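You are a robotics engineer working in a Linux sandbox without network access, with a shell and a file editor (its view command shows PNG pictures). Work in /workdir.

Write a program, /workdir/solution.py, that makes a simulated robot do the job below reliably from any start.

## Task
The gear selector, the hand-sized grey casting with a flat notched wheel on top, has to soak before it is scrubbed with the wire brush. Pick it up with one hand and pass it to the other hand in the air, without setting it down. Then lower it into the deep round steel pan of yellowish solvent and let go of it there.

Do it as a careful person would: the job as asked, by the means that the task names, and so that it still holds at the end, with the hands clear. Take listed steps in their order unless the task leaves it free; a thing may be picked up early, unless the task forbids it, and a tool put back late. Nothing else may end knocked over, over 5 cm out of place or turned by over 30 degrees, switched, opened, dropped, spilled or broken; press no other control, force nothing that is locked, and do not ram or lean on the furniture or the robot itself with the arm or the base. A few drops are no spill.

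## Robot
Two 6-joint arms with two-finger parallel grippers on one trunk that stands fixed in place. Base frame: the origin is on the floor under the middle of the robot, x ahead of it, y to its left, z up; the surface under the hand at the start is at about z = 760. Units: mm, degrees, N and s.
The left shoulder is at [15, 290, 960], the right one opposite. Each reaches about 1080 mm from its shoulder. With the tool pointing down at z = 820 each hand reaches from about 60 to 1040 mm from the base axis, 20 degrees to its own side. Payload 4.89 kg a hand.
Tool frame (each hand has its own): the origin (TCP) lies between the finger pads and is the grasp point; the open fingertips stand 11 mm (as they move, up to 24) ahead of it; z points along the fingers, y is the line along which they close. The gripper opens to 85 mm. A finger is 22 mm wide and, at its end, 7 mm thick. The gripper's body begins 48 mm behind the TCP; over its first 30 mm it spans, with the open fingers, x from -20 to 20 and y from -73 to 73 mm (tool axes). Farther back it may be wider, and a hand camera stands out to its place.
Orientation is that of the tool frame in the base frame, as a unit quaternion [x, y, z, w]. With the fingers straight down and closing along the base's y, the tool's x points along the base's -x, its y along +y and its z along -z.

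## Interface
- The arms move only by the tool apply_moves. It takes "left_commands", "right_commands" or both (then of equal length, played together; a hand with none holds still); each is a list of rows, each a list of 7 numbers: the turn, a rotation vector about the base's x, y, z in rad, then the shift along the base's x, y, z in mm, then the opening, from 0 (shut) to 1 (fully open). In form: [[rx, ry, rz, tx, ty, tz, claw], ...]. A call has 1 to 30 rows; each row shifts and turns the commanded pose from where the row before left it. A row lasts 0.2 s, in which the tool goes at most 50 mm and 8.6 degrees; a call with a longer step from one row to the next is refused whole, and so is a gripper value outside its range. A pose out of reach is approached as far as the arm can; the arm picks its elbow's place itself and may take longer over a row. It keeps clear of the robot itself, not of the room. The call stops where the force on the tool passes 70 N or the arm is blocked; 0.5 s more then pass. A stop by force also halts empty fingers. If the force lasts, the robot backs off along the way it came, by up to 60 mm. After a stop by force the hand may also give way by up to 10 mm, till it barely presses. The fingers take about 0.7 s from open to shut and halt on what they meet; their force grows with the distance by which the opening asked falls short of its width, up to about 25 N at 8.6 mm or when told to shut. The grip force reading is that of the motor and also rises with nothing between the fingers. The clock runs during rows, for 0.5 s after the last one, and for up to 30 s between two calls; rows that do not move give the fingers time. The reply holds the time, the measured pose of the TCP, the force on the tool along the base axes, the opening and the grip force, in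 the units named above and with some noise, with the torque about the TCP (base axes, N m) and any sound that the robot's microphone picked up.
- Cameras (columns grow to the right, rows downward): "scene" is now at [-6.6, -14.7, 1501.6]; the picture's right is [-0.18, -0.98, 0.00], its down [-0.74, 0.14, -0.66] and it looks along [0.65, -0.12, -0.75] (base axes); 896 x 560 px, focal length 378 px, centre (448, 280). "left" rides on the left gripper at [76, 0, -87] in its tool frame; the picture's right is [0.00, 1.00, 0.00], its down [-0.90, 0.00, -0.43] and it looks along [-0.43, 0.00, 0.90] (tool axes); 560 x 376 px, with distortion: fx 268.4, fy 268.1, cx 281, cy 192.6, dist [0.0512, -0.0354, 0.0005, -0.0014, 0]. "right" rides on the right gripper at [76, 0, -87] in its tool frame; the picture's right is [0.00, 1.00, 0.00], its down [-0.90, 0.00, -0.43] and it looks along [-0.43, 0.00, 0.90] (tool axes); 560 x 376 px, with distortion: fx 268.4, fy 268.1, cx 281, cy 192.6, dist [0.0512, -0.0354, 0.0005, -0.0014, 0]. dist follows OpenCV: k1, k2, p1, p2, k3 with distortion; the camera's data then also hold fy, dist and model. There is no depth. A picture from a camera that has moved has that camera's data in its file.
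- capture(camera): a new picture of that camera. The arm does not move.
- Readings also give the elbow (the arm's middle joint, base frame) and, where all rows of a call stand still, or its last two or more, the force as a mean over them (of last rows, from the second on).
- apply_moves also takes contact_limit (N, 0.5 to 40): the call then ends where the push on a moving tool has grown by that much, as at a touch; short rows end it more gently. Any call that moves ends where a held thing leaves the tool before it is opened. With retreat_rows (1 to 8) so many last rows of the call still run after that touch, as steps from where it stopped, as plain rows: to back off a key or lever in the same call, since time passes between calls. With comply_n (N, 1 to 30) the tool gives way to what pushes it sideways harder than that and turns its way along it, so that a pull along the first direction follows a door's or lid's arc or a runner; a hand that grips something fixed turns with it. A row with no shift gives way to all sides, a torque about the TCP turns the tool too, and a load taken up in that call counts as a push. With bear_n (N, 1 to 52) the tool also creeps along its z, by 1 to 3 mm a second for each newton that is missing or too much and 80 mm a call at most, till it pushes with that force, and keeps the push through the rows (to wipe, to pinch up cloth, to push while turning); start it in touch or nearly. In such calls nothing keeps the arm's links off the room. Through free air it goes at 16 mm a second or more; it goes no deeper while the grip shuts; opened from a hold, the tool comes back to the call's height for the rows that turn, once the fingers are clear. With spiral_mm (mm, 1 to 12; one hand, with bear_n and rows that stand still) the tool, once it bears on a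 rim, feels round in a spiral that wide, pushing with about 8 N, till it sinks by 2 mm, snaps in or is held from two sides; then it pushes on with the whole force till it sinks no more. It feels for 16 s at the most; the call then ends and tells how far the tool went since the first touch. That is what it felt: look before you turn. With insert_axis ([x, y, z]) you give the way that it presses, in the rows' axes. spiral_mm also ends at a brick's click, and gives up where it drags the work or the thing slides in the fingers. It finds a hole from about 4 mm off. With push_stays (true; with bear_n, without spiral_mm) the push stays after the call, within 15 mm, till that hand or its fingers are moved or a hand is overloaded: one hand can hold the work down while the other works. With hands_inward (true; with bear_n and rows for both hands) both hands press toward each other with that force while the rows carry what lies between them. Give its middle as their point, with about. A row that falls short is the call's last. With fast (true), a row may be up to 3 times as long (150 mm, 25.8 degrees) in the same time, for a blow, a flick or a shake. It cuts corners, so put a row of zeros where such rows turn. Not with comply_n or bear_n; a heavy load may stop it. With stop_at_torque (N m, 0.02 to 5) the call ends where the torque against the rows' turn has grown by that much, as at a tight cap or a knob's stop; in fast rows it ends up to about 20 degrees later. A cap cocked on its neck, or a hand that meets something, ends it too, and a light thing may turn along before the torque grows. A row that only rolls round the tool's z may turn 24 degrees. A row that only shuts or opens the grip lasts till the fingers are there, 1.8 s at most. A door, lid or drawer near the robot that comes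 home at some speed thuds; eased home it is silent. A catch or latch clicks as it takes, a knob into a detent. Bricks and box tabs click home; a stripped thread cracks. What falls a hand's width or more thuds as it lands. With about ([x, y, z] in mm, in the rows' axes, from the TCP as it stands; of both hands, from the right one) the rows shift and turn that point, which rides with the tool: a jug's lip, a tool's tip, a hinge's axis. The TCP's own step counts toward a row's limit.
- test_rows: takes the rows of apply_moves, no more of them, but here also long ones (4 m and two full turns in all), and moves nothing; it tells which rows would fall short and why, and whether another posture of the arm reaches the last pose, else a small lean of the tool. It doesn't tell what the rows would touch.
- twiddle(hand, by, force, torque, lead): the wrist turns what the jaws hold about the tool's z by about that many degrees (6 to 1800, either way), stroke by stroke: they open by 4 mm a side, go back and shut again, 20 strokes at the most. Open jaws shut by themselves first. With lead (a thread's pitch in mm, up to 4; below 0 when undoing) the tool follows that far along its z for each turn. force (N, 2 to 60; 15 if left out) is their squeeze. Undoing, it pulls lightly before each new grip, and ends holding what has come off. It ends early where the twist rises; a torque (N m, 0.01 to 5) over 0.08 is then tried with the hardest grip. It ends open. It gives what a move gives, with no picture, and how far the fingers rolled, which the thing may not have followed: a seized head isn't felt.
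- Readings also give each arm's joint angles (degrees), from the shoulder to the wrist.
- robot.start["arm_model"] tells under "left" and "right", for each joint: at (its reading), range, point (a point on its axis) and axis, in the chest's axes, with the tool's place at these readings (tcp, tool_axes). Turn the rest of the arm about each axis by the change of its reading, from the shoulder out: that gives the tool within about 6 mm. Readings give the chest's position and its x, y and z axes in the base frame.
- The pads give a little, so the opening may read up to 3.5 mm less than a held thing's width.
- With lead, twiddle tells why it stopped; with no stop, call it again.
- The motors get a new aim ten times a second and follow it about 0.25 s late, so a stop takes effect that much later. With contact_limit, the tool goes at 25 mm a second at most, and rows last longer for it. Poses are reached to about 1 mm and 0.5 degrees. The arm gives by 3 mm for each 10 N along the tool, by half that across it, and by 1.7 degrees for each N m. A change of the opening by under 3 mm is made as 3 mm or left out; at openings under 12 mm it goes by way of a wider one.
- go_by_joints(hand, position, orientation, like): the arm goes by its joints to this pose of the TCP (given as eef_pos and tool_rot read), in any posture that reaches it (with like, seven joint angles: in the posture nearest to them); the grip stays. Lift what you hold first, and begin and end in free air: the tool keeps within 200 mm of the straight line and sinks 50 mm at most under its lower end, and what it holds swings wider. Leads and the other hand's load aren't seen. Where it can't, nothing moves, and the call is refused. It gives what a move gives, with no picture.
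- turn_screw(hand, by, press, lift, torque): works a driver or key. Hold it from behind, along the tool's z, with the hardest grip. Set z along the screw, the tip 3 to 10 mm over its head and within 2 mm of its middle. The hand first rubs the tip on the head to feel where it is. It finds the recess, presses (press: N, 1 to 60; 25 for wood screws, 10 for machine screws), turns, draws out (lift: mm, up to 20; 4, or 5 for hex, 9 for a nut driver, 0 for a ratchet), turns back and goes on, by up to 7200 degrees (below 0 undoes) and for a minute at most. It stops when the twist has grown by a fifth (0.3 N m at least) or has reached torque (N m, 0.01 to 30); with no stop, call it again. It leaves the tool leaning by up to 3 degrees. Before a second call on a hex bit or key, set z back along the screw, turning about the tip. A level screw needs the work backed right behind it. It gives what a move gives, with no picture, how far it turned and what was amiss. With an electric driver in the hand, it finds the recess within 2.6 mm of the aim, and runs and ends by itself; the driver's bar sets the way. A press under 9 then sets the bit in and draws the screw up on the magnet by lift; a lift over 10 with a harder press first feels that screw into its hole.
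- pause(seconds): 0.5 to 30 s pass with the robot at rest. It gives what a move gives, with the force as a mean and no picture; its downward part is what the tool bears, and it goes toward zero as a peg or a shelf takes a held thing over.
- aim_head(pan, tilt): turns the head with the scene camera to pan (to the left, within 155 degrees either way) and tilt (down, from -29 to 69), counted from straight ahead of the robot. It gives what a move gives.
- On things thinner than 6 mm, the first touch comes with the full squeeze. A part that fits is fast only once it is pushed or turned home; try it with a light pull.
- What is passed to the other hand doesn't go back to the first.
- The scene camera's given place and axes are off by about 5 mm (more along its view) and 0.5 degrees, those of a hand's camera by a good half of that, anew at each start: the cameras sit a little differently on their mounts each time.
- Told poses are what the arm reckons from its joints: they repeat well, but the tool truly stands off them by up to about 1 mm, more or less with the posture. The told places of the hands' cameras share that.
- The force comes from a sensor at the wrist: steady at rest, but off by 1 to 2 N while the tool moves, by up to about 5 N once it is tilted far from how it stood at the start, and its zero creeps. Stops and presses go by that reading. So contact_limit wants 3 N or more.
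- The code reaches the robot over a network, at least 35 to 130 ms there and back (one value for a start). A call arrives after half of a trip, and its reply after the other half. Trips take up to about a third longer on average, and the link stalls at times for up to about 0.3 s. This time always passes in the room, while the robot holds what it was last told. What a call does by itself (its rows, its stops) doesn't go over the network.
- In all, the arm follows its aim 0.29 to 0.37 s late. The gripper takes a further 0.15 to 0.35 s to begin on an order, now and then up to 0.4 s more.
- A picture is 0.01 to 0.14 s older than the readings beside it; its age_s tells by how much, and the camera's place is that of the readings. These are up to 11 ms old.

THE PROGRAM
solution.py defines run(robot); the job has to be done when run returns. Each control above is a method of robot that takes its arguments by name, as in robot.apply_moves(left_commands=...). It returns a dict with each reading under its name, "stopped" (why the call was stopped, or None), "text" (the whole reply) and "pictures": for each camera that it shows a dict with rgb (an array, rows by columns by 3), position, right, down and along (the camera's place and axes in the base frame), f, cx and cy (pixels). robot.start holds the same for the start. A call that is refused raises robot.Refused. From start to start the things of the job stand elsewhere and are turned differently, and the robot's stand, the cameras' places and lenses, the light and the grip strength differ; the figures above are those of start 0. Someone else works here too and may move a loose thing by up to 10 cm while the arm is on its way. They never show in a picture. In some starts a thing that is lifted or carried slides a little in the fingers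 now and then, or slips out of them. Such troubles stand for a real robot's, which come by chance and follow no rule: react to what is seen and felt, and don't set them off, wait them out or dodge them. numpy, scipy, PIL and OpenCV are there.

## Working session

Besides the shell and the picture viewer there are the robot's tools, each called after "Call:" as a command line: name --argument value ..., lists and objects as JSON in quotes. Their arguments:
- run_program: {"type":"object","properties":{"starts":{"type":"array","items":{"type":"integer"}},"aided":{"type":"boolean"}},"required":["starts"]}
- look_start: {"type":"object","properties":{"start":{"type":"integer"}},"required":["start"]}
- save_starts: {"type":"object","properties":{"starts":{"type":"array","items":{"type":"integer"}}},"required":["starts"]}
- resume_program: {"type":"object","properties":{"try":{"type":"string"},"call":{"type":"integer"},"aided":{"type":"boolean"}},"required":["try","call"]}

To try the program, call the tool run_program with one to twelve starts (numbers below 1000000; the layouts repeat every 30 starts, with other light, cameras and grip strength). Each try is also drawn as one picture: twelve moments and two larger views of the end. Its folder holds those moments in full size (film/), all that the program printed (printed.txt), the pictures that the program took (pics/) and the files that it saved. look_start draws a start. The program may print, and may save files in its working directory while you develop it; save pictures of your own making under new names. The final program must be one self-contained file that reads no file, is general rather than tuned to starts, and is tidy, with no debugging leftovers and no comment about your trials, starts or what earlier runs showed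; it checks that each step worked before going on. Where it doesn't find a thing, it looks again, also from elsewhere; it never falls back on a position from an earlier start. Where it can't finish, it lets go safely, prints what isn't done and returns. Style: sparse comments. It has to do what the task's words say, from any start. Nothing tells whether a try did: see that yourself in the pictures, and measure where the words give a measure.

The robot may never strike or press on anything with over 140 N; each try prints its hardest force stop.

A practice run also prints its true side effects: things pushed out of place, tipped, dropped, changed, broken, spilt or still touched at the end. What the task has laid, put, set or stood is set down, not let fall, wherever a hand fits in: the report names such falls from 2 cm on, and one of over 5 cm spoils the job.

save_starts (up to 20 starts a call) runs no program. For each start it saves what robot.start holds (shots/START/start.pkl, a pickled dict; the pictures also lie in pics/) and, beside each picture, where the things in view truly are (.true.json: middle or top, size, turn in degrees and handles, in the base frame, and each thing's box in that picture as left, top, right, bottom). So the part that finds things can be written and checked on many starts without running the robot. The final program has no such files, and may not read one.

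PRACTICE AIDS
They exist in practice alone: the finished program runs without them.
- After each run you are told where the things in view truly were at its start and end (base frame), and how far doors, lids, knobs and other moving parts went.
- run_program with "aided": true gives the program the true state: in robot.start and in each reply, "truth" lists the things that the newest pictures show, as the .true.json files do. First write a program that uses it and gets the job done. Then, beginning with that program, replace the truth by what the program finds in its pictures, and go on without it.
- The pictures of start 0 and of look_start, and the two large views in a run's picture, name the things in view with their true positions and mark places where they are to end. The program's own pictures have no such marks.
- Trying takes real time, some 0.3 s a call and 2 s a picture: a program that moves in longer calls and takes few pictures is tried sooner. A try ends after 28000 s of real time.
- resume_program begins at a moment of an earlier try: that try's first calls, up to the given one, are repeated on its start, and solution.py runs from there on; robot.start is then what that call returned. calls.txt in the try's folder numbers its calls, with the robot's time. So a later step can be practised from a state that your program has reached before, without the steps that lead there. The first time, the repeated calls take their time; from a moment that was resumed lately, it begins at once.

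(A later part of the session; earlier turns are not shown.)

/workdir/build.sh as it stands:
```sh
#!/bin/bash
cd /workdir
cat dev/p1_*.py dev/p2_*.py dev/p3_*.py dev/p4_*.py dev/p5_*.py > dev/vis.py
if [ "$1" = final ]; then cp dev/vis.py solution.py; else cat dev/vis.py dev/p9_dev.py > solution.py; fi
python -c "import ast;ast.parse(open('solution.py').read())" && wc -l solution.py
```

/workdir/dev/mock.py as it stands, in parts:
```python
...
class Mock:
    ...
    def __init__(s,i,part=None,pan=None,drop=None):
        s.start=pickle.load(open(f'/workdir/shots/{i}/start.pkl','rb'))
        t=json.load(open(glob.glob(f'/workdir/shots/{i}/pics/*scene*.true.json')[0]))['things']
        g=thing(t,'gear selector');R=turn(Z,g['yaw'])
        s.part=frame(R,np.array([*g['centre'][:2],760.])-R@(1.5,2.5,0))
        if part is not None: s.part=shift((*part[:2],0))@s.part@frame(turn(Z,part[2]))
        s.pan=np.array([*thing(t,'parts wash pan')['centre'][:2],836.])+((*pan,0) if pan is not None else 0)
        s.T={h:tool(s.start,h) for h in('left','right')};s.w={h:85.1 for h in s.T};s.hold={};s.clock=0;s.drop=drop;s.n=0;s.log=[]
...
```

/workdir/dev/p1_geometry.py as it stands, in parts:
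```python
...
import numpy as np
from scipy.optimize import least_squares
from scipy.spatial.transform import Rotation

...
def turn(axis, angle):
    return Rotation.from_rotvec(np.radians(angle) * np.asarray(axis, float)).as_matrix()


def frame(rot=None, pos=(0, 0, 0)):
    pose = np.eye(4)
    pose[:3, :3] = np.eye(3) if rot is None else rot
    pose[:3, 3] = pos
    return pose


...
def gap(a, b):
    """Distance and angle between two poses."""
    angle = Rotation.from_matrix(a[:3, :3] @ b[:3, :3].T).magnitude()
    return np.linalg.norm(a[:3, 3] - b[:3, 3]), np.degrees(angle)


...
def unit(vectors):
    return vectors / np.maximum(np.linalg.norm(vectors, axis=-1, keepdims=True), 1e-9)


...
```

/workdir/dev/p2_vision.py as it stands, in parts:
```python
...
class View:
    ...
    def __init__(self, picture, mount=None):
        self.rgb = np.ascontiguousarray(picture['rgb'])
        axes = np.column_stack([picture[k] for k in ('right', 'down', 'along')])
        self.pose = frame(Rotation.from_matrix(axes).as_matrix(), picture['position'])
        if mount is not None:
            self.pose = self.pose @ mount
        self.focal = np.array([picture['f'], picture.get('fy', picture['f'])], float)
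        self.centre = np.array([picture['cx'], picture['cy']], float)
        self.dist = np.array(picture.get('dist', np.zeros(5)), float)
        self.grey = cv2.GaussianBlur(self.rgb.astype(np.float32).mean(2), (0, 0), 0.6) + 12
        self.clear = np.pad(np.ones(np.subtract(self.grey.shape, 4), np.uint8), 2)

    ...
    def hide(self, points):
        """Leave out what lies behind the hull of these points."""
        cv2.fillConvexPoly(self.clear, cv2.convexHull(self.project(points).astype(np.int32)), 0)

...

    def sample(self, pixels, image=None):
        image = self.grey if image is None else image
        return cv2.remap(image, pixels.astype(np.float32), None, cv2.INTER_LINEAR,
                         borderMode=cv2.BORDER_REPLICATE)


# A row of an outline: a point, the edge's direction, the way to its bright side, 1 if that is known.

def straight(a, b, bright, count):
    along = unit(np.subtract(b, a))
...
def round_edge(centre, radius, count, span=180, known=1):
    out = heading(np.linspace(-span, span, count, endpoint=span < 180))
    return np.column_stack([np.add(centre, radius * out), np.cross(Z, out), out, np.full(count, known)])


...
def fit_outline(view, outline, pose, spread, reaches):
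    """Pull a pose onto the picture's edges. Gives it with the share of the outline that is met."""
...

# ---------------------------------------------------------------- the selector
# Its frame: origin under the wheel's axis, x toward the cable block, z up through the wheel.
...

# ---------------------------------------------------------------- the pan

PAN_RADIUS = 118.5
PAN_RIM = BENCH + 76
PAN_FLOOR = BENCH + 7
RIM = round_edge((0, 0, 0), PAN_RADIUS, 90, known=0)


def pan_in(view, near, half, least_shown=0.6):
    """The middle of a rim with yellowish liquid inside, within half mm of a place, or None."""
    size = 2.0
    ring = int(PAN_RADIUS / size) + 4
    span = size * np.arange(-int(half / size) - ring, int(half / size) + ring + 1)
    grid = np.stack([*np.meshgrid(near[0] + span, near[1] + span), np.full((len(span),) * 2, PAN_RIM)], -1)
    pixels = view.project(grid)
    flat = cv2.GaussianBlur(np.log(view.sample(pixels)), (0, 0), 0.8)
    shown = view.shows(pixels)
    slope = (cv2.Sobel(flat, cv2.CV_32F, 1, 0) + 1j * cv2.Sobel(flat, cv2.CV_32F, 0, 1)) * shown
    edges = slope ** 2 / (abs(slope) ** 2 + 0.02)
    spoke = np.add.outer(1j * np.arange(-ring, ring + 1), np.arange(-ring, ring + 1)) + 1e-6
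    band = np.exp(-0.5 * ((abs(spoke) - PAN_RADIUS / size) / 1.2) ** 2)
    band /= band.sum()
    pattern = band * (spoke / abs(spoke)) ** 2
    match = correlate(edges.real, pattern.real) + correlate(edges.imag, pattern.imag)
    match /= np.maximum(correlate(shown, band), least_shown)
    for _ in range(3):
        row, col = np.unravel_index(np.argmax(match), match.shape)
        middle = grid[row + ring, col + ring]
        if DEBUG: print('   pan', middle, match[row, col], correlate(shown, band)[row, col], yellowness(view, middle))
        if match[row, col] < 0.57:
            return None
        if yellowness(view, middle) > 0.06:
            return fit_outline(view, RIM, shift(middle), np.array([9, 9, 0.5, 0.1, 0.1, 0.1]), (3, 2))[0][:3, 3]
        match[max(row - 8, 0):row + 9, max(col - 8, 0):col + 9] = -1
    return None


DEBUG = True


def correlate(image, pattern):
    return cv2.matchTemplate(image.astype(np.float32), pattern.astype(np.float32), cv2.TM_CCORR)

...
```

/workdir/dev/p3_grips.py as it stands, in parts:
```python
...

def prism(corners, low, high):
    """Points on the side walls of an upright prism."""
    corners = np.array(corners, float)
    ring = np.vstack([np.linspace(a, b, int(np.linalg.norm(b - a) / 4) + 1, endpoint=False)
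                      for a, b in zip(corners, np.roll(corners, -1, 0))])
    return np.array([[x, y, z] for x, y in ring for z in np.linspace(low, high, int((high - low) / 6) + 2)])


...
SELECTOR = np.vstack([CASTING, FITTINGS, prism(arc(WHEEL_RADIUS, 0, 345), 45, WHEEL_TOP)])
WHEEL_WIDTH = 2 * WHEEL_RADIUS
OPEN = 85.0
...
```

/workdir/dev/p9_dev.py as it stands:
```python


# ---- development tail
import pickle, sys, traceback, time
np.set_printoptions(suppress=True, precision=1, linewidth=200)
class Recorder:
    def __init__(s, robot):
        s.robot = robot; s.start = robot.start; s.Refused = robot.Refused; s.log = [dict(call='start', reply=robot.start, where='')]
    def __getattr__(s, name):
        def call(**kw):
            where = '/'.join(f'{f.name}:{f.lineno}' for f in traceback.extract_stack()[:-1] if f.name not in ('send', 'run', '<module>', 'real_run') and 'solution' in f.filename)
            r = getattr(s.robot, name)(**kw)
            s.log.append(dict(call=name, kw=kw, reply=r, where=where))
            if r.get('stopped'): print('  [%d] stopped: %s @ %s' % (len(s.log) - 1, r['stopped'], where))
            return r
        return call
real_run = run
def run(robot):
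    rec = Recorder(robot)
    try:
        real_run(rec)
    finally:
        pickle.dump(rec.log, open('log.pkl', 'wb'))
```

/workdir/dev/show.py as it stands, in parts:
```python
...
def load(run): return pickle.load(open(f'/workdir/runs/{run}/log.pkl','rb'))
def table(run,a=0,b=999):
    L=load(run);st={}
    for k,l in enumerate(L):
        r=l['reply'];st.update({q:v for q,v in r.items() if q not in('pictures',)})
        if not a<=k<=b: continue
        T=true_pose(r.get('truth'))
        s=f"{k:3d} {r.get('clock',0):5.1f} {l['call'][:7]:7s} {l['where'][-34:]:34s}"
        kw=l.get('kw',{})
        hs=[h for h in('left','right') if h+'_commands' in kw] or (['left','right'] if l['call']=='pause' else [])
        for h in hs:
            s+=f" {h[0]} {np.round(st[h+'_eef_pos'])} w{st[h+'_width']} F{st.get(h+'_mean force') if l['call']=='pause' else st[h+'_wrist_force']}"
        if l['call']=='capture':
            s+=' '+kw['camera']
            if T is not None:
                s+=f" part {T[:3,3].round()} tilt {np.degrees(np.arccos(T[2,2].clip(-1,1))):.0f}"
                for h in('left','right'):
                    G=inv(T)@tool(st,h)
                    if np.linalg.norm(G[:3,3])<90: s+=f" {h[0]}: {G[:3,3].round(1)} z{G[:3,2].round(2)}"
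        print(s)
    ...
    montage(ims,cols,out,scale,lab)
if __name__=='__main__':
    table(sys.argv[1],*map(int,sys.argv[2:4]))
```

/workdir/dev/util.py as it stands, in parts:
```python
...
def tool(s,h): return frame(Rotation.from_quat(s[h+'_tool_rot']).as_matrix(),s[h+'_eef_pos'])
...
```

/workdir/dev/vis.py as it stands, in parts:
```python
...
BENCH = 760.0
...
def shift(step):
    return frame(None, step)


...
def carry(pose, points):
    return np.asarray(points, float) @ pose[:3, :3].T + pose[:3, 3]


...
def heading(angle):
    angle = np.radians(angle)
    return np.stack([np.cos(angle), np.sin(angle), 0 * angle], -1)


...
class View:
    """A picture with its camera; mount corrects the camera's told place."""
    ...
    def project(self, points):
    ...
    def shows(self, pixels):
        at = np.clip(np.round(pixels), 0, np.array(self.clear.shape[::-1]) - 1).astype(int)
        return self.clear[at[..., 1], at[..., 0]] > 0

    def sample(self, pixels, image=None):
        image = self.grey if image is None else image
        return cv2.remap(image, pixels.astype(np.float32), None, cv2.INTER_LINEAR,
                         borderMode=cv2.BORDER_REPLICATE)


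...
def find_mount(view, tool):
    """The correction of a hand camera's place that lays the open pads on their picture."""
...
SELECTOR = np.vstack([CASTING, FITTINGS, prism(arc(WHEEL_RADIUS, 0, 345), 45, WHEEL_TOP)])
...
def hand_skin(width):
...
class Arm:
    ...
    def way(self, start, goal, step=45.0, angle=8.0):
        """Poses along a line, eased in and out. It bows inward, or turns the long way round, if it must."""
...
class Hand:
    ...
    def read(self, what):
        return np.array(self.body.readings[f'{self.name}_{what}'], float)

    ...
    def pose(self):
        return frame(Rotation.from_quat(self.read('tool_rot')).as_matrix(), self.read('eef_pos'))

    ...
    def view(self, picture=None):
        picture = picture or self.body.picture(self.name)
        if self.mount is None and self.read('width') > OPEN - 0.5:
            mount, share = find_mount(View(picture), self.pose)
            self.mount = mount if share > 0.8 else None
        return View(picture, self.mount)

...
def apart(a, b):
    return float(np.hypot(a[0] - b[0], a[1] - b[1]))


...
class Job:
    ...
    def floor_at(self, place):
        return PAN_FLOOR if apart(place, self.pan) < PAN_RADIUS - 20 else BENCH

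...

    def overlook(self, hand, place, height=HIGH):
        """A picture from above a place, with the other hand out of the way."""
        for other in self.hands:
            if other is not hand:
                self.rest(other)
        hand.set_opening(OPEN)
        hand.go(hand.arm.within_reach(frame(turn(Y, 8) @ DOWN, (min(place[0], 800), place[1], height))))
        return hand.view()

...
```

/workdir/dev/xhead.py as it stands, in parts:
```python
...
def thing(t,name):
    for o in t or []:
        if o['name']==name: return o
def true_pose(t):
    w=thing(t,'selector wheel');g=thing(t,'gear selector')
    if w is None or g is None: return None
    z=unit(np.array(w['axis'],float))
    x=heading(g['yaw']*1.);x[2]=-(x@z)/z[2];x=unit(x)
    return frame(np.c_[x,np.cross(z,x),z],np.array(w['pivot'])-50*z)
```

View /workdir/view/a.png

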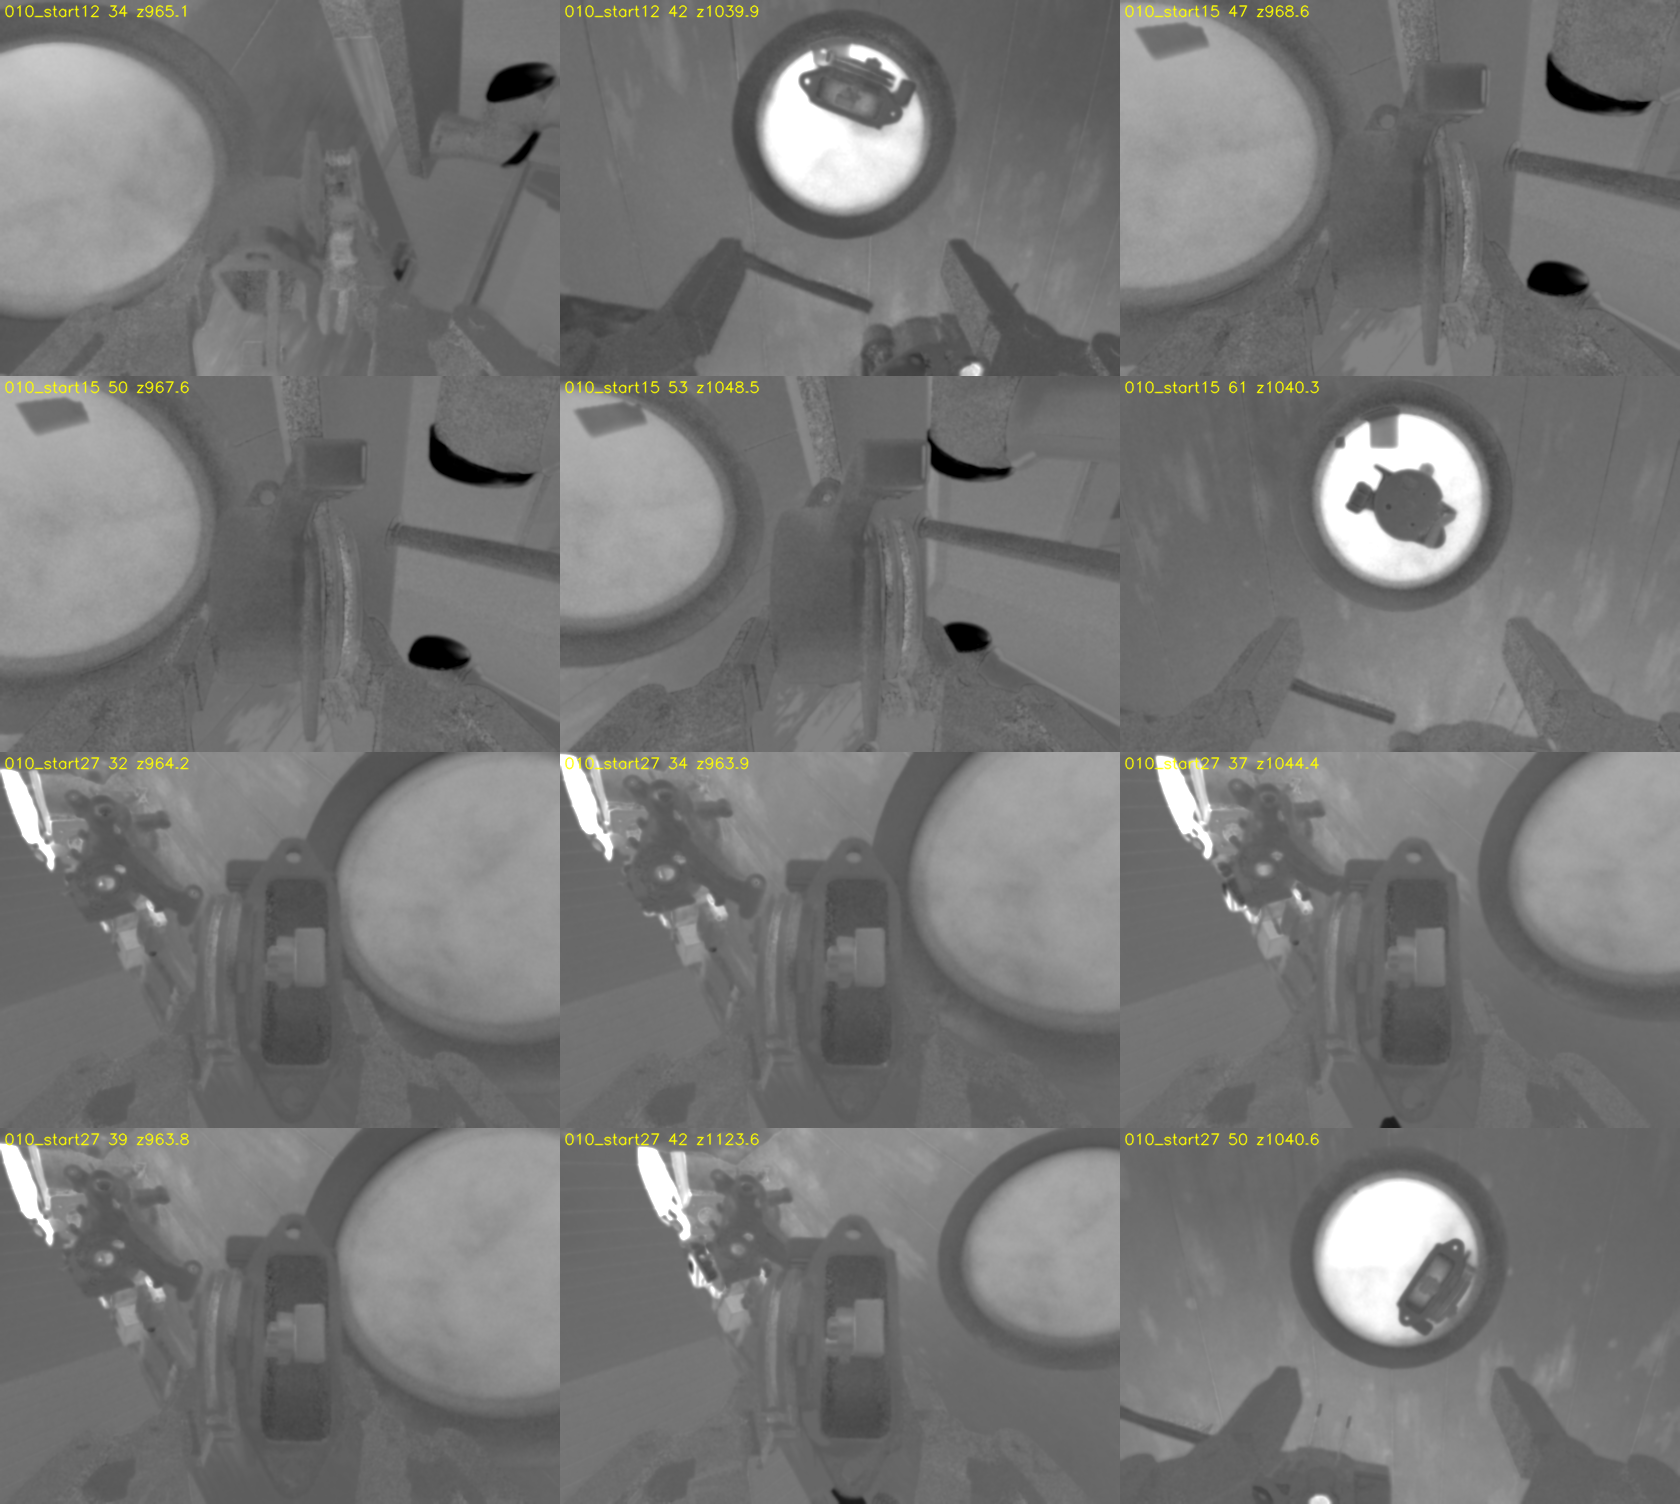

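```bash
cd /workdir && cat > /tmp/t2.py <<'E'
import sys;sys.path.insert(0,'/workdir/dev')
from show import *
import glob
def warm(rgb):
    c=np.log(cv2.GaussianBlur(rgb.astype(np.float32),(0,0),1.0)+8)
    return c[...,0]-c[...,2]
data=[]
for r in sorted(glob.glob('runs/010_*')):
    r=r[5:];L=load(r);st={};M={h:find_mount(View(L[0]['reply']['pictures'][h]),tool(L[0]['reply'],h))[0] for h in('left','right')}
    for k,l in enumerate(L):
        st.update(l['reply'])
        if l['call']=='capture' and any(w in l['where'] for w in('hover','check_pan','find_pan')):
            (c,p),=l['reply']['pictures'].items()
            if c=='scene' or not thing(l['reply']['truth'],'parts wash pan'): continue
            v=View(p,M[c]);w=warm(p['rgb']);P=np.array(thing(l['reply']['truth'],'parts wash pan')['centre'][:2])
            data.append((r,k,v,w,P))
a=heading(np.arange(0,360,4.))
for z in (775,780,785,790,795,800,805,810):
    row=[]
    for R in range(86,110,2):
        s=[]
        for r,k,v,w,P in data:
            px=v.project(np.array([[*P,z]+(R+d)*a for d in(-1.5,1.5)]));ok=v.shows(px).all(0);f=v.sample(px,w)
            s.append(np.mean((f[0]-f[1])[ok]))
        row.append(np.mean(s))
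    print(z,np.round(np.array(row)*1000).astype(int))
print(list(range(86,110,2)))
for r,k,v,w,P in data[::3]:
    px=v.project(np.array([[*P,790]+R*a for R in range(70,131,4)]));ok=v.shows(px).all(0);f=v.sample(px,w)
    print(r,k,np.round(100*np.median(f[:,ok],1)).astype(int))
E
python /tmp/t2.py
```

```text
775 [ 0  1  3  6 11 17 30 48 67 64 43 35]
780 [ 1  2  5 10 16 27 43 59 64 50 38 40]
785 [ 3  5 10 16 25 37 49 60 58 44 42 45]
790 [ 6 10 16 22 29 40 54 61 52 45 47 45]
795 [12 15 18 23 34 49 60 59 50 49 47 33]
800 [12 14 19 29 43 58 64 55 51 47 34 15]
805 [13 17 25 38 53 65 62 51 45 35 19  4]
810 [15 22 33 48 63 65 53 44 36 22  7  0]
[86, 88, 90, 92, 94, 96, 98, 100, 102, 104, 106, 108]
010_start0 3 [23 23 22 22 22 20 19 14  5 -3 -8 -9 -9 -9 -9 -8]
010_start12 34 [27 27 27 26 25 21 14 11  9  7  4  5  6  6  7  7]
010_start15 47 [ 10   9   9   8   7   3  -4  -6  -7  -9 -14 -17 -16 -15 -14 -13]
010_start15 61 [ 51  51  51  50  50  48  43  26   8  -3 -13 -18 -18 -17 -15 -14]
010_start22 66 [32 31 30 29 27 22 17 15 14 11  6  5  5  6  7  8]
010_start27 32 [18 17 17 16 15 11  7  6  5  2 -2 -5 -4 -4 -3 -3]
010_start27 39 [18 17 17 17 15 11  7  6  5  2 -2 -4 -4 -4 -3 -2]
010_start9 3 [41 41 41 41 40 38 36 32 23 15 10  9  9  9  9  9]
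```

```bash
cd /workdir && python - <<'E'
s=open('dev/p2_vision.py').read()
s=s.replace("""        self.clear = np.pad""","""        colour = np.log(cv2.GaussianBlur(self.rgb.astype(np.float32), (0, 0), 0.8) + 8)
        self.warmth = colour[..., 0] - colour[..., 2]
        self.clear = np.pad""")
s=s.replace("""    def sample(self, pixels, image=None):""","""    def plan(self, image, middle, z, span):
        \"\"\"The image laid out on a level square round a place, and where it shows that.\"\"\"
        pixels = self.project(np.stack([*np.meshgrid(middle[0] + span, middle[1] + span),
                                        np.full((len(span),) * 2, z)], -1))
        return self.sample(pixels, image), self.shows(pixels)

    def sample(self, pixels, image=None):""")
i=s.index('PAN_RADIUS = 118.5')
s=s[:i]+'''PAN_RADIUS = 118.5
PAN_RIM = BENCH + 76
PAN_FLOOR = BENCH + 4.5
SOLVENT_RADIUS = 100.0
SOLVENT_LEVEL = BENCH + 30
RIM = round_edge((0, 0, 0), PAN_RADIUS, 90, known=0)


def correlate(image, pattern):
    return cv2.matchTemplate(image.astype(np.float32), pattern.astype(np.float32), cv2.TM_CCORR)


def pan_in(view, near, half, least_shown=0.6):
    """The middle of a round rim with yellowish liquid inside, within half mm of a place, or None."""
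    ring = np.arange(-63, 64)
    spoke = 2 * np.add.outer(1j * ring, ring) + 1e-6
    span = 2.0 * np.arange(-(half // 2) - 63, half // 2 + 64)

    def circle_match(image, z, radius, blur, faint, order):
        flat, shown = view.plan(image, near, z, span)
        flat = cv2.GaussianBlur(flat, (0, 0), blur)
        slope = (cv2.Sobel(flat, cv2.CV_32F, 1, 0) + 1j * cv2.Sobel(flat, cv2.CV_32F, 0, 1)) * shown
        edges = (slope / np.hypot(abs(slope), faint)) ** order
        band = np.exp(-0.5 * ((abs(spoke) - radius) / (3 * blur)) ** 2)
        pattern = band / band.sum() * (-spoke / abs(spoke)) ** order
        return (correlate(edges.real, pattern.real) + correlate(edges.imag, pattern.imag)) \\
            / np.maximum(correlate(shown, abs(pattern)), least_shown)

    rim = circle_match(np.log(view.grey), PAN_RIM, PAN_RADIUS, 0.8, 0.14, 2)
    solvent = circle_match(view.warmth, SOLVENT_LEVEL, SOLVENT_RADIUS, 1.5, 0.1, 1)
    row, col = np.unravel_index(np.argmax(rim + 2 * solvent), rim.shape)
    middle = (near[0] + span[col + 63], near[1] + span[row + 63], PAN_RIM)
    STAT.append((rim[row, col], solvent[row, col], middle))
    if rim[row, col] < 0.3 or solvent[row, col] < 0.4:
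        return None
    return fit_outline(view, RIM, shift(middle), np.array([3, 3, 0.5, 0.1, 0.1, 0.1]), (3, 2))[0][:3, 3]


STAT = []
'''
open('dev/p2_vision.py','w').write(s)
E
./build.sh
cat > /tmp/t3.py <<'E'
import sys;sys.path.insert(0,'/workdir/dev')
from show import *
import glob,vis
def rep(name,got,P):
    rim,sol,m=vis.STAT[-1]
    print(f'{name:28s} rim {rim:.2f} sol {sol:.2f} rough {apart(m,P):6.1f}', 'None' if got is None else f'err {apart(got,P):.1f}')
for i in range(30):
    s=pickle.load(open(f'shots/{i}/start.pkl','rb'))
    P=thing(json.load(open(glob.glob(f'/workdir/shots/{i}/pics/*scene*.true.json')[0]))['things'],'parts wash pan')['centre']
    rep(f'{i} scene',pan_in(View(s['pictures']['scene']),(650,0),600),P)
for r in sorted(glob.glob('runs/010_*')):
    r=r[5:];L=load(r);st={};M={h:find_mount(View(L[0]['reply']['pictures'][h]),tool(L[0]['reply'],h))[0] for h in('left','right')}
    P=thing(L[0]['reply']['truth'],'parts wash pan')['centre']
    for k,l in enumerate(L):
        st.update(l['reply'])
        if l['call']=='capture' and any(w in l['where'] for w in('hover','check_pan','find_pan','overlook')):
            (c,p),=l['reply']['pictures'].items()
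            if c=='scene': continue
            v=View(p,M[c]);T=true_pose(l['reply']['truth']);P=(thing(l['reply']['truth'],'parts wash pan') or dict(centre=P))['centre']
            if 'hover' in l['where']:
                skin=hand_skin(54.8)
                for side in (-1, 1): v.hide(carry(tool(st,c), skin[(side * skin[:, 1] > 25) & (skin[:, 2] > -70)]))
                v.hide(carry(T, 1.1 * SELECTOR - 3 * Z))
                rep(f'{r} {k} hover {st[c+"_eef_pos"][2]:.0f}',pan_in(v,np.add(P[:2],(21,-33)),130,0.25),P)
            else: rep(f'{r} {k} {c}',pan_in(v,st[c+'_eef_pos'],300),P)
E
python /tmp/t3.py
```

```text
918 solution.py
0 scene                      rim 0.78 sol 0.66 rough    7.3 err 9.9
1 scene                      rim 0.67 sol 0.64 rough    7.6 err 7.1
2 scene                      rim 0.67 sol 0.76 rough    7.8 err 8.3
3 scene                      rim 0.79 sol 0.63 rough    6.3 err 4.2
4 scene                      rim 0.68 sol 0.69 rough   11.0 err 11.7
5 scene                      rim 0.76 sol 0.63 rough    7.1 err 7.0
6 scene                      rim 0.77 sol 0.75 rough    5.4 err 4.5
7 scene                      rim 0.74 sol 0.61 rough    7.8 err 6.5
8 scene                      rim 0.74 sol 0.78 rough   13.0 err 11.0
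9 scene                      rim 0.77 sol 0.74 rough    4.5 err 2.6
10 scene                     rim 0.74 sol 0.57 rough    7.1 err 6.8
11 scene                     rim 0.75 sol 0.71 rough   17.7 err 15.5
12 scene                     rim 0.74 sol 0.54 rough    4.1 err 4.9
13 scene                     rim 0.66 sol 0.53 rough   10.6 err 10.8
14 scene                     rim 0.69 sol 0.58 rough   12.7 err 11.7
15 scene                     rim 0.75 sol 0.70 rough    7.3 err 4.9
16 scene                     rim 0.74 sol 0.63 rough    8.1 err 9.8
17 scene                     rim 0.71 sol 0.67 rough    5.8 err 5.6
18 scene                     rim 0.69 sol 0.62 rough    5.7 err 5.0
19 scene                     rim 0.70 sol 0.57 rough    8.9 err 8.8
20 scene                     rim 0.68 sol 0.63 rough   15.1 err 12.7
21 scene                     rim 0.73 sol 0.69 rough    8.1 err 4.9
22 scene                     rim 0.68 sol 0.54 rough    6.4 err 6.8
23 scene                     rim 0.75 sol 0.54 rough    3.0 err 3.6
24 scene                     rim 0.76 sol 0.64 rough    7.8 err 7.4
25 scene                     rim 0.76 sol 0.60 rough    7.6 err 5.9
26 scene                     rim 0.71 sol 0.58 rough    8.2 err 5.7
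27 scene                     rim 0.77 sol 0.54 rough   15.0 err 12.5
28 scene                     rim 0.70 sol 0.61 rough   13.6 err 15.0
29 scene                     rim 0.75 sol 0.54 rough    7.8 err 5.6
010_start0 3 right           rim 0.83 sol 0.88 rough    3.6 err 1.9
010_start0 6 left            rim 0.05 sol 0.26 rough  676.1 None
010_start0 20 left           rim 0.13 sol 0.21 rough  678.0 None
010_start1 3 right           rim 0.78 sol 0.88 rough    4.5 err 3.4
010_start1 6 left            rim 0.13 sol 0.22 rough  850.3 None
010_start1 38 left           rim 0.02 sol 0.32 rough  806.9 None
010_start1 55 left           rim 0.04 sol 0.27 rough  803.1 None
010_start12 3 right          rim 0.84 sol 0.89 rough    1.5 err 0.3
010_start12 6 left           rim 0.21 sol 0.17 rough  715.9 None
010_start12 34 hover 965     rim 0.89 sol 0.81 rough    3.2 err 1.3
010_start12 42 right         rim 0.78 sol 0.89 rough    1.2 err 0.2
010_start15 3 right          rim 0.81 sol 0.86 rough    2.1 err 1.9
010_start15 6 left           rim 0.19 sol 0.21 rough  668.5 None
010_start15 20 left          rim 0.13 sol 0.23 rough  667.9 None
010_start15 47 hover 969     rim 0.36 sol 0.80 rough   10.3 err 6.1
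010_start15 50 hover 968     rim 0.35 sol 0.80 rough   11.4 err 8.9
010_start15 53 hover 1048    rim 0.82 sol 0.81 rough    3.2 err 1.1
010_start15 61 right         rim 0.83 sol 0.94 rough    3.0 err 1.9
010_start2 3 right           rim 0.82 sol 0.87 rough    2.9 err 1.6
010_start2 6 left            rim 0.18 sol 0.24 rough  555.5 None
010_start22 3 right          rim 0.86 sol 0.84 rough    1.7 err 0.3
010_start22 6 left           rim 0.30 sol 0.07 rough  636.6 None
010_start22 24 left          rim 0.22 sol 0.14 rough  272.0 None
010_start22 38 left          rim 0.15 sol 0.21 rough  645.6 None
010_start22 66 hover 964     rim 0.63 sol 0.82 rough    3.2 err 1.3
010_start22 74 right         rim 0.86 sol 0.88 rough    0.6 err 0.6
010_start27 3 left           rim 0.80 sol 0.86 rough    2.0 err 1.3
010_start27 5 left           rim 0.61 sol 0.81 rough    1.6 err 1.3
010_start27 32 hover 964     rim 0.34 sol 0.69 rough    5.1 err 2.3
010_start27 34 hover 964     rim 0.32 sol 0.73 rough    5.1 err 2.3
010_start27 37 hover 1044    rim 0.82 sol 0.79 rough    1.4 err 1.2
010_start27 39 hover 964     rim 0.32 sol 0.69 rough    5.1 err 2.3
010_start27 42 hover 1124    rim 0.82 sol 0.83 rough    1.4 err 1.0
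010_start27 50 right         rim 0.76 sol 0.87 rough    3.3 err 1.1
010_start9 3 right           rim 0.81 sol 0.88 rough    1.6 err 1.4
010_start9 6 left            rim 0.24 sol 0.22 rough  575.1 None
```

```bash
cd /workdir && cp -r dev /tmp/dev_before_lying && python - <<'E'
s=open('dev/p2_vision.py').read()
s=s.replace('''    def plan(self, image, middle, z, span):
        """The image laid out on a level square round a place, and where it shows that."""
        pixels = self.project(np.stack([*np.meshgrid(middle[0] + span, middle[1] + span),
                                        np.full((len(span),) * 2, z)], -1))
        return self.sample(pixels, image), self.shows(pixels)

''','')
s=s.replace('''

# A row of an outline''','''
    def edges(self, image, middle, span, blur, faint):
        """The image's edges, as complex numbers of size 0 to 1, on a level square; and where that is shown."""
        pixels = self.project(middle + np.stack([*np.meshgrid(span, span), np.zeros((len(span),) * 2)], -1))
        slope, shown = slopes(self.sample(pixels, image), blur), self.shows(pixels)
        return slope / np.hypot(abs(slope), faint) * cv2.erode(np.uint8(shown), None), shown


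def slopes(image, blur):
    image = cv2.GaussianBlur(image.astype(np.float32), (0, 0), blur)
    return cv2.Sobel(image, cv2.CV_32F, 1, 0) + 1j * cv2.Sobel(image, cv2.CV_32F, 0, 1)


def correlate(image, pattern):
    if np.iscomplexobj(image):
        return correlate(image.real, pattern.real) + correlate(image.imag, pattern.imag)
    return cv2.matchTemplate(image.astype(np.float32), pattern.astype(np.float32), cv2.TM_CCORR)


def peak(match):
    """The place of the best match, in cells from the middle, and its value."""
    row, col = np.unravel_index(np.argmax(match), match.shape)
    return np.array([col - len(match) // 2, row - len(match) // 2, 0.0]), float(match[row, col])


def circle_match(edges, shown, radius, width, order, least_shown):
    """How well the edges meet a circle (in cells); of order 1 it is brighter inside, of order 2 either way."""
    ring = np.arange(-63, 64)
    spoke = np.add.outer(1j * ring, ring) + 1e-6
    band = np.exp(-0.5 * ((abs(spoke) - radius) / width) ** 2)
    band /= band.sum()
    return correlate(edges ** order, band * (-spoke / abs(spoke)) ** order) \\
        / np.maximum(correlate(shown, band), least_shown)


# A row of an outline''')
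i=s.index('# ---------------------------------------------------------------- the selector')
j=s.index('HOLES = ')
s=s[:i]+'''# ---------------------------------------------------------------- the selector's shape
# Its frame: origin under the wheel's axis, x toward the cable block, z up through the wheel.

def prism(corners, low, high):
    """Points on the side walls of an upright prism."""
    corners = np.array(corners, float)
    ring = np.vstack([np.linspace(a, b, int(np.linalg.norm(b - a) / 4) + 1, endpoint=False)
                      for a, b in zip(corners, np.roll(corners, -1, 0))])
    return np.array([[x, y, z] for x, y in ring for z in np.linspace(low, high, int((high - low) / 6) + 2)])


def block(x0, x1, y0, y1, low, high):
    return prism([(x0, y0), (x1, y0), (x1, y1), (x0, y1)], low, high)


def arc(radius, first, last):
    return list(radius * heading(np.arange(first, last + 1, 15.0))[:, :2])


WHEEL_TOP = 54.8
WHEEL_RADIUS = 38.6
FOOT_FRONT, FOOT_BACK = -23.0, 32.5
MIDDLE = np.array([0, 0, WHEEL_TOP / 2])
SOLIDS = {
    'foot': prism([(41.5, -23), *(np.array(arc(1, 0, 180)) * (41.5, 37.5) - (0, 5)), (-41.5, -23)], 0, 38),
    'plate': prism([*arc(34.5, -155, 100), (-25, 32.5), (-52, 29), (-58, 25), (-60, 18), (-48, 0)], 38, 42),
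    'flange': np.vstack([block(-57, 57, -23, -17, 16, 26), block(-36, 36, -23, -17, 0, 42)]),
    'shift arm': block(-7, 7, -52, -23, 23, 27),
    'knob': block(-8, 8, -52, -44, 11, 29),
    'bracket': block(30, 46, 12, 28, 24, 44),
    'cable block': block(46, 61, 4, 37, 34, 57),
    'wheel': prism(arc(WHEEL_RADIUS, 0, 345), 45, WHEEL_TOP),
    'clamp': block(4, 20, -27, -18, 56, 63),
    'lever': prism([(-37, 27), (-43, 29), (-48, 26), (-45, 0), (-52, -13), (-47, -16), (-35, 0)], 56, 62)}
CORNERS = [points[ConvexHull(points).vertices] for points in SOLIDS.values()]
SELECTOR = np.vstack(list(SOLIDS.values()))
# The ways it can lie other than on its foot: what then points up.
LYING = unit(np.array([(-0.03, -0.09, -1), (0.12, -0.98, 0.12), (-0.52, 0.72, -0.45), (0.34, 0.81, -0.48),
                       (0.97, 0.11, -0.21)]))


def levelled(rot, up):
    """The attitude nearest to rot in which this direction of the selector points up."""
    return Rotation.align_vectors([Z], [rot @ up])[0].as_matrix() @ rot


def resting(rot, place, floor):
    """The selector's pose in this attitude, on a floor, with its middle over a place."""
    return frame(rot, (*(place - rot @ MIDDLE)[:2], floor - np.min(SELECTOR @ rot[2])))


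def middle_of(part):
    return carry(part, MIDDLE)


# ---------------------------------------------------------------- the selector, seen by its wheel

'''+s[j:]
i=s.index('# ---------------------------------------------------------------- the pan')
s=s[:i]+'''# ---------------------------------------------------------------- the selector, seen by its silhouette
# The grey metal is cooler in colour than the wood and the solvent.

def silhouette(view, part, middle, span):
    """The selector's outer edge as the camera sees it against a level square, with a weight of 1 in all."""
    eye, mask = view.pose[:3, 3], np.full((len(span),) * 2, 255, np.uint8)
    for corners in CORNERS:
        rays = carry(part, corners) - eye
        cells = ((eye + rays * (middle[2] - eye[2]) / rays[:, 2:] - middle)[:, :2] - span[0]) / (span[1] - span[0])
        cv2.fillConvexPoly(mask, cv2.convexHull(np.int32(16 * cells)), 0, cv2.LINE_AA, 4)
    edge = slopes(cv2.dilate(mask, None), 1.0)
    return edge / max(abs(edge).sum(), 1)


def fit_silhouette(view, part):
    """Pull a resting pose onto the silhouette. Gives it with how well that is met."""
    middle, span = middle_of(part), np.arange(-95, 96.0)
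    floor = carry(part, SELECTOR)[:, 2].min()
    edges, shown = view.edges(view.warmth, middle, span, 1.2, 0.04)

    def posed(step):
        return resting(turn(step[2:], 1.5) @ part[:3, :3], middle + (*step[:2], 0), floor)

    def match(step):
        edge = silhouette(view, posed(step), middle, span)
        return np.vdot(edge, edges).real / max(abs(edge)[shown].sum(), 0.6)

    step = minimize(lambda step: 0.002 * np.sum(step[2:4] ** 2) - match(step), np.zeros(5), method='Nelder-Mead',
                    options={'initial_simplex': 2.5 * np.eye(6, 5) - 0.5, 'xatol': 0.2, 'fatol': 0.002}).x
    return posed(step), float(match(step))


def lying_at(view, place, floor):
    """The way of lying near a place that meets the silhouette best, and how well."""
    middle, fits = np.array([place[0], place[1], floor + 30]), []
    edges, _ = view.edges(view.warmth, middle, 1.5 * np.arange(-76, 77), 1.2, 0.05)
    for up in LYING:
        options = []
        for yaw in range(0, 360, 10):
            part = resting(turn(Z, yaw) @ levelled(np.eye(3), up), middle, floor)
            step, match = peak(correlate(edges, silhouette(view, part, middle, 1.5 * np.arange(-58, 59))))
            options.append((shift(1.5 * step) @ part, match))
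        fits += sorted(options, key=lambda fit: -fit[1])[:2]
    fits = [fit_silhouette(view, part) for part, _ in sorted(fits, key=lambda fit: -fit[1])[:3]]
    return max(fits, key=lambda fit: fit[1])


def lying_in(view, near, half, floor_at):
    """The pose of the selector lying within half mm of a place, or None."""
    middle = np.array([near[0], near[1], BENCH + 30])
    edges, shown = view.edges(-view.warmth, middle, 2.0 * np.arange(-(half // 2) - 63, half // 2 + 64), 2.5, 0.04)
    blobs = circle_match(edges, shown, 22, 4.5, 1, 0.8)
    for _ in range(4):
        step, _ = peak(blobs)
        part, match = lying_at(view, middle + 2 * step, floor_at(middle + 2 * step))
        STAT.append((middle + 2 * step, _, part, match))
        if match > 0.55:
            return part
        cv2.circle(blobs, (np.int32(step[:2]) + len(blobs) // 2).tolist(), 25, -1, -1)
    return None


# ---------------------------------------------------------------- the pan

PAN_RADIUS = 118.5
PAN_RIM = BENCH + 76
PAN_FLOOR = BENCH + 4.5
SOLVENT_RADIUS = 100.0
SOLVENT_LEVEL = BENCH + 30
RIM = round_edge((0, 0, 0), PAN_RADIUS, 90, known=0)


def pan_in(view, near, half, least_shown=0.6):
    """The middle of a round rim with yellowish liquid inside, within half mm of a place, or None."""
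    span = 2.0 * np.arange(-(half // 2) - 63, half // 2 + 64)
    middle = np.array([near[0], near[1], PAN_RIM])
    rim = circle_match(*view.edges(np.log(view.grey), middle, span, 0.8, 0.14), PAN_RADIUS / 2, 1.2, 2, least_shown)
    solvent = circle_match(*view.edges(view.warmth, (*middle[:2], SOLVENT_LEVEL), span, 1.5, 0.1),
                           SOLVENT_RADIUS / 2, 2.2, 1, least_shown)
    step, match = peak(rim + 2 * solvent)
    STAT.append((match, 0, middle + 2 * step))
    if match < 1.4:
        return None
    return fit_outline(view, RIM, shift(middle + 2 * step), np.array([3, 3, 0.5, 0.1, 0.1, 0.1]), (3, 2))[0][:3, 3]


STAT = []
'''
open('dev/p2_vision.py','w').write(s)
s=open('dev/p1_geometry.py').read()
s=s.replace("from scipy.optimize import least_squares\n","from scipy.optimize import least_squares, minimize\nfrom scipy.spatial import ConvexHull\n")
open('dev/p1_geometry.py','w').write(s)
s=open('dev/p3_grips.py').read()
i=s.index('def prism');j=s.index('WHEEL_WIDTH = ')
s=s[:i]+s[j:]
open('dev/p3_grips.py','w').write(s)
E
./build.sh
cat > /tmp/t4.py <<'E'
import sys;sys.path.insert(0,'/workdir/dev')
from show import *
import glob,vis
def hidden(v,T,w=85):
    skin=hand_skin(w)
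    for side in (-1, 1): v.hide(carry(T, skin[(side * skin[:, 1] > 25) & (skin[:, 2] > -70)]))
    return v
def rep(name,v,near,T,fl=lambda p:BENCH,half=330):
    vis.STAT.clear();t=time.time();got=lying_in(v,near,half,fl)
    s=f'{name:20s} {time.time()-t:.1f}s '+(f'tilt {np.degrees(np.arccos(T[2,2].clip(-1,1))):.0f} ' if T is not None else 'not in view ')
    for p,b,part,m in vis.STAT:
        s+=f' | blob {b:.2f} m {m:.2f}'
        if T is not None and apart(p,middle_of(T))<60: s+=f' err {(middle_of(part)-middle_of(T)).round(1)} {gap(part,T)[1]:.1f}deg'
    print(s)
if __name__=='__main__':
  for k,l in enumerate(load('014_start1')[1:]):
    rep(f'014 {k}',hidden(View(l['reply']['pictures']['left'],l['mount']),l['tool']),(700,150),true_pose(l['reply']['truth']))
  for r in sorted(glob.glob('runs/010_*')):
    r=r[5:];L=load(r);st={};M={h:find_mount(View(L[0]['reply']['pictures'][h]),tool(L[0]['reply'],h))[0] for h in('left','right')}
    P=thing(L[0]['reply']['truth'],'parts wash pan')['centre']
    for k,l in enumerate(L):
        st.update(l['reply'])
        if l['call']=='capture' and 'overlook' in l['where']:
            (c,p),=l['reply']['pictures'].items()
            rep(f'{r} {k}',hidden(View(p,M[c]),tool(st,c)),np.add(st[c+'_eef_pos'],(50,0,0)),true_pose(l['reply']['truth']),lambda p:PAN_FLOOR if apart(p,P)<100 else BENCH)
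E
python /tmp/t4.py
```

```text
1020 solution.py
014 0                0.6s tilt 174  | blob 0.60 m 0.90 err [0.3 0.9 3.4] 2.7deg
014 1                0.5s tilt 174  | blob 0.61 m 0.88 err [0.4 0.3 2.9] 1.8deg
014 2                0.5s tilt 174  | blob 0.53 m 0.82 err [0.4 0.7 2.6] 1.1deg
014 3                0.5s tilt 174  | blob 0.48 m 0.78 err [0.2 0.8 0.9] 1.6deg
014 4                0.5s tilt 174  | blob 0.50 m 0.83 err [-1.3  0.9  2.4] 2.8deg
014 5                0.5s tilt 174  | blob 0.59 m 0.76 err [ 0.7 -0.5  2.6] 1.0deg
014 6                0.5s tilt 174  | blob 0.47 m 0.58
014 7                0.5s tilt 174  | blob 0.47 m 0.83 err [-0.5  1.3  2.4] 1.0deg
014 8                2.1s tilt 174  | blob 0.35 m 0.51 | blob 0.35 m 0.26 err [28.9 27.2 12.3] 115.1deg | blob 0.24 m 0.49 | blob 0.21 m 0.27 err [ 38.  -10.9  24.8] 130.4deg
010_start0 3         1.0s tilt 0  | blob 0.42 m 0.52 err [-14.6   3.   19.3] 168.4deg | blob 0.39 m 0.55
010_start0 6         0.5s tilt 0  | blob 0.55 m 0.60 err [-8.4  4.4 33.1] 158.5deg
010_start0 20        0.6s tilt 0  | blob 0.55 m 0.62 err [ 0.9 -0.6 12.3] 178.8deg
010_start1 3         2.1s not in view  | blob 0.31 m 0.38 | blob 0.30 m 0.45 | blob 0.30 m 0.40 | blob 0.30 m 0.40
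010_start1 6         0.5s tilt 0  | blob 0.54 m 0.64
010_start1 38        0.5s tilt 0  | blob 0.51 m 0.60
010_start1 55        0.5s tilt 0  | blob 0.53 m 0.59
010_start12 3        2.2s tilt 0  | blob 0.35 m 0.41 | blob 0.34 m 0.41 | blob 0.33 m 0.51 | blob 0.31 m 0.53
010_start12 6        0.6s tilt 0  | blob 0.50 m 0.61 err [ 1.3  0.9 12. ] 177.9deg
010_start12 42       0.6s tilt 85  | blob 0.47 m 0.62 err [ 5.2  3.8 -0.1] 9.1deg
010_start15 3        2.2s not in view  | blob 0.46 m 0.50 | blob 0.37 m 0.47 | blob 0.33 m 0.41 | blob 0.31 m 0.37
010_start15 6        0.6s tilt 0  | blob 0.48 m 0.62 err [-10.9   0.3  19.3] 117.9deg
010_start15 20       0.6s tilt 0  | blob 0.52 m 0.59 err [-13.2 -10.2   8.5] 179.1deg
010_start15 61       0.5s tilt 0  | blob 0.76 m 0.80 err [ 1.2 -0.4 11.3] 179.4deg
010_start2 3         2.1s not in view  | blob 0.42 m 0.53 | blob 0.38 m 0.39 | blob 0.37 m 0.40 | blob 0.35 m 0.46
010_start2 6         0.5s tilt 0  | blob 0.54 m 0.60 err [-7.3  5.6 10.6] 164.0deg
010_start22 3        2.1s not in view  | blob 0.43 m 0.50 | blob 0.39 m 0.50 | blob 0.38 m 0.42 | blob 0.32 m 0.46
010_start22 6        1.1s tilt 0  | blob 0.47 m 0.44 | blob 0.45 m 0.72 err [-8.7  0.4  9.7] 172.0deg
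010_start22 24       1.0s tilt 0  | blob 0.52 m 0.51 | blob 0.51 m 0.62 err [-2.5 -2.6 10.3] 170.0deg
010_start22 38       0.5s tilt 0  | blob 0.49 m 0.63 err [-2.8 -1.2 10.9] 171.1deg
010_start22 74       0.5s tilt 84  | blob 0.47 m 0.78 err [-0.2  0.6  1.2] 3.5deg
010_start27 3        0.5s tilt 0  | blob 0.46 m 0.58 err [20.4 -0.8 19.4] 138.9deg
010_start27 5        1.6s tilt 0  | blob 0.53 m 0.48 err [23.3  5.1 19.4] 147.6deg | blob 0.50 m 0.45 | blob 0.47 m 0.57 err [-29.4   1.6  31.7] 120.8deg
010_start27 50       0.5s tilt 84  | blob 0.50 m 0.81 err [ 0.7 -0.6  0.9] 5.4deg
010_start9 3         0.6s tilt 0  | blob 0.50 m 0.77 err [-0.9 -2.9 12.2] 174.6deg
010_start9 6         1.6s tilt 0  | blob 0.54 m 0.52 | blob 0.48 m 0.49 err [ 2.4 11.3 31.2] 101.1deg | blob 0.48 m 0.60
```

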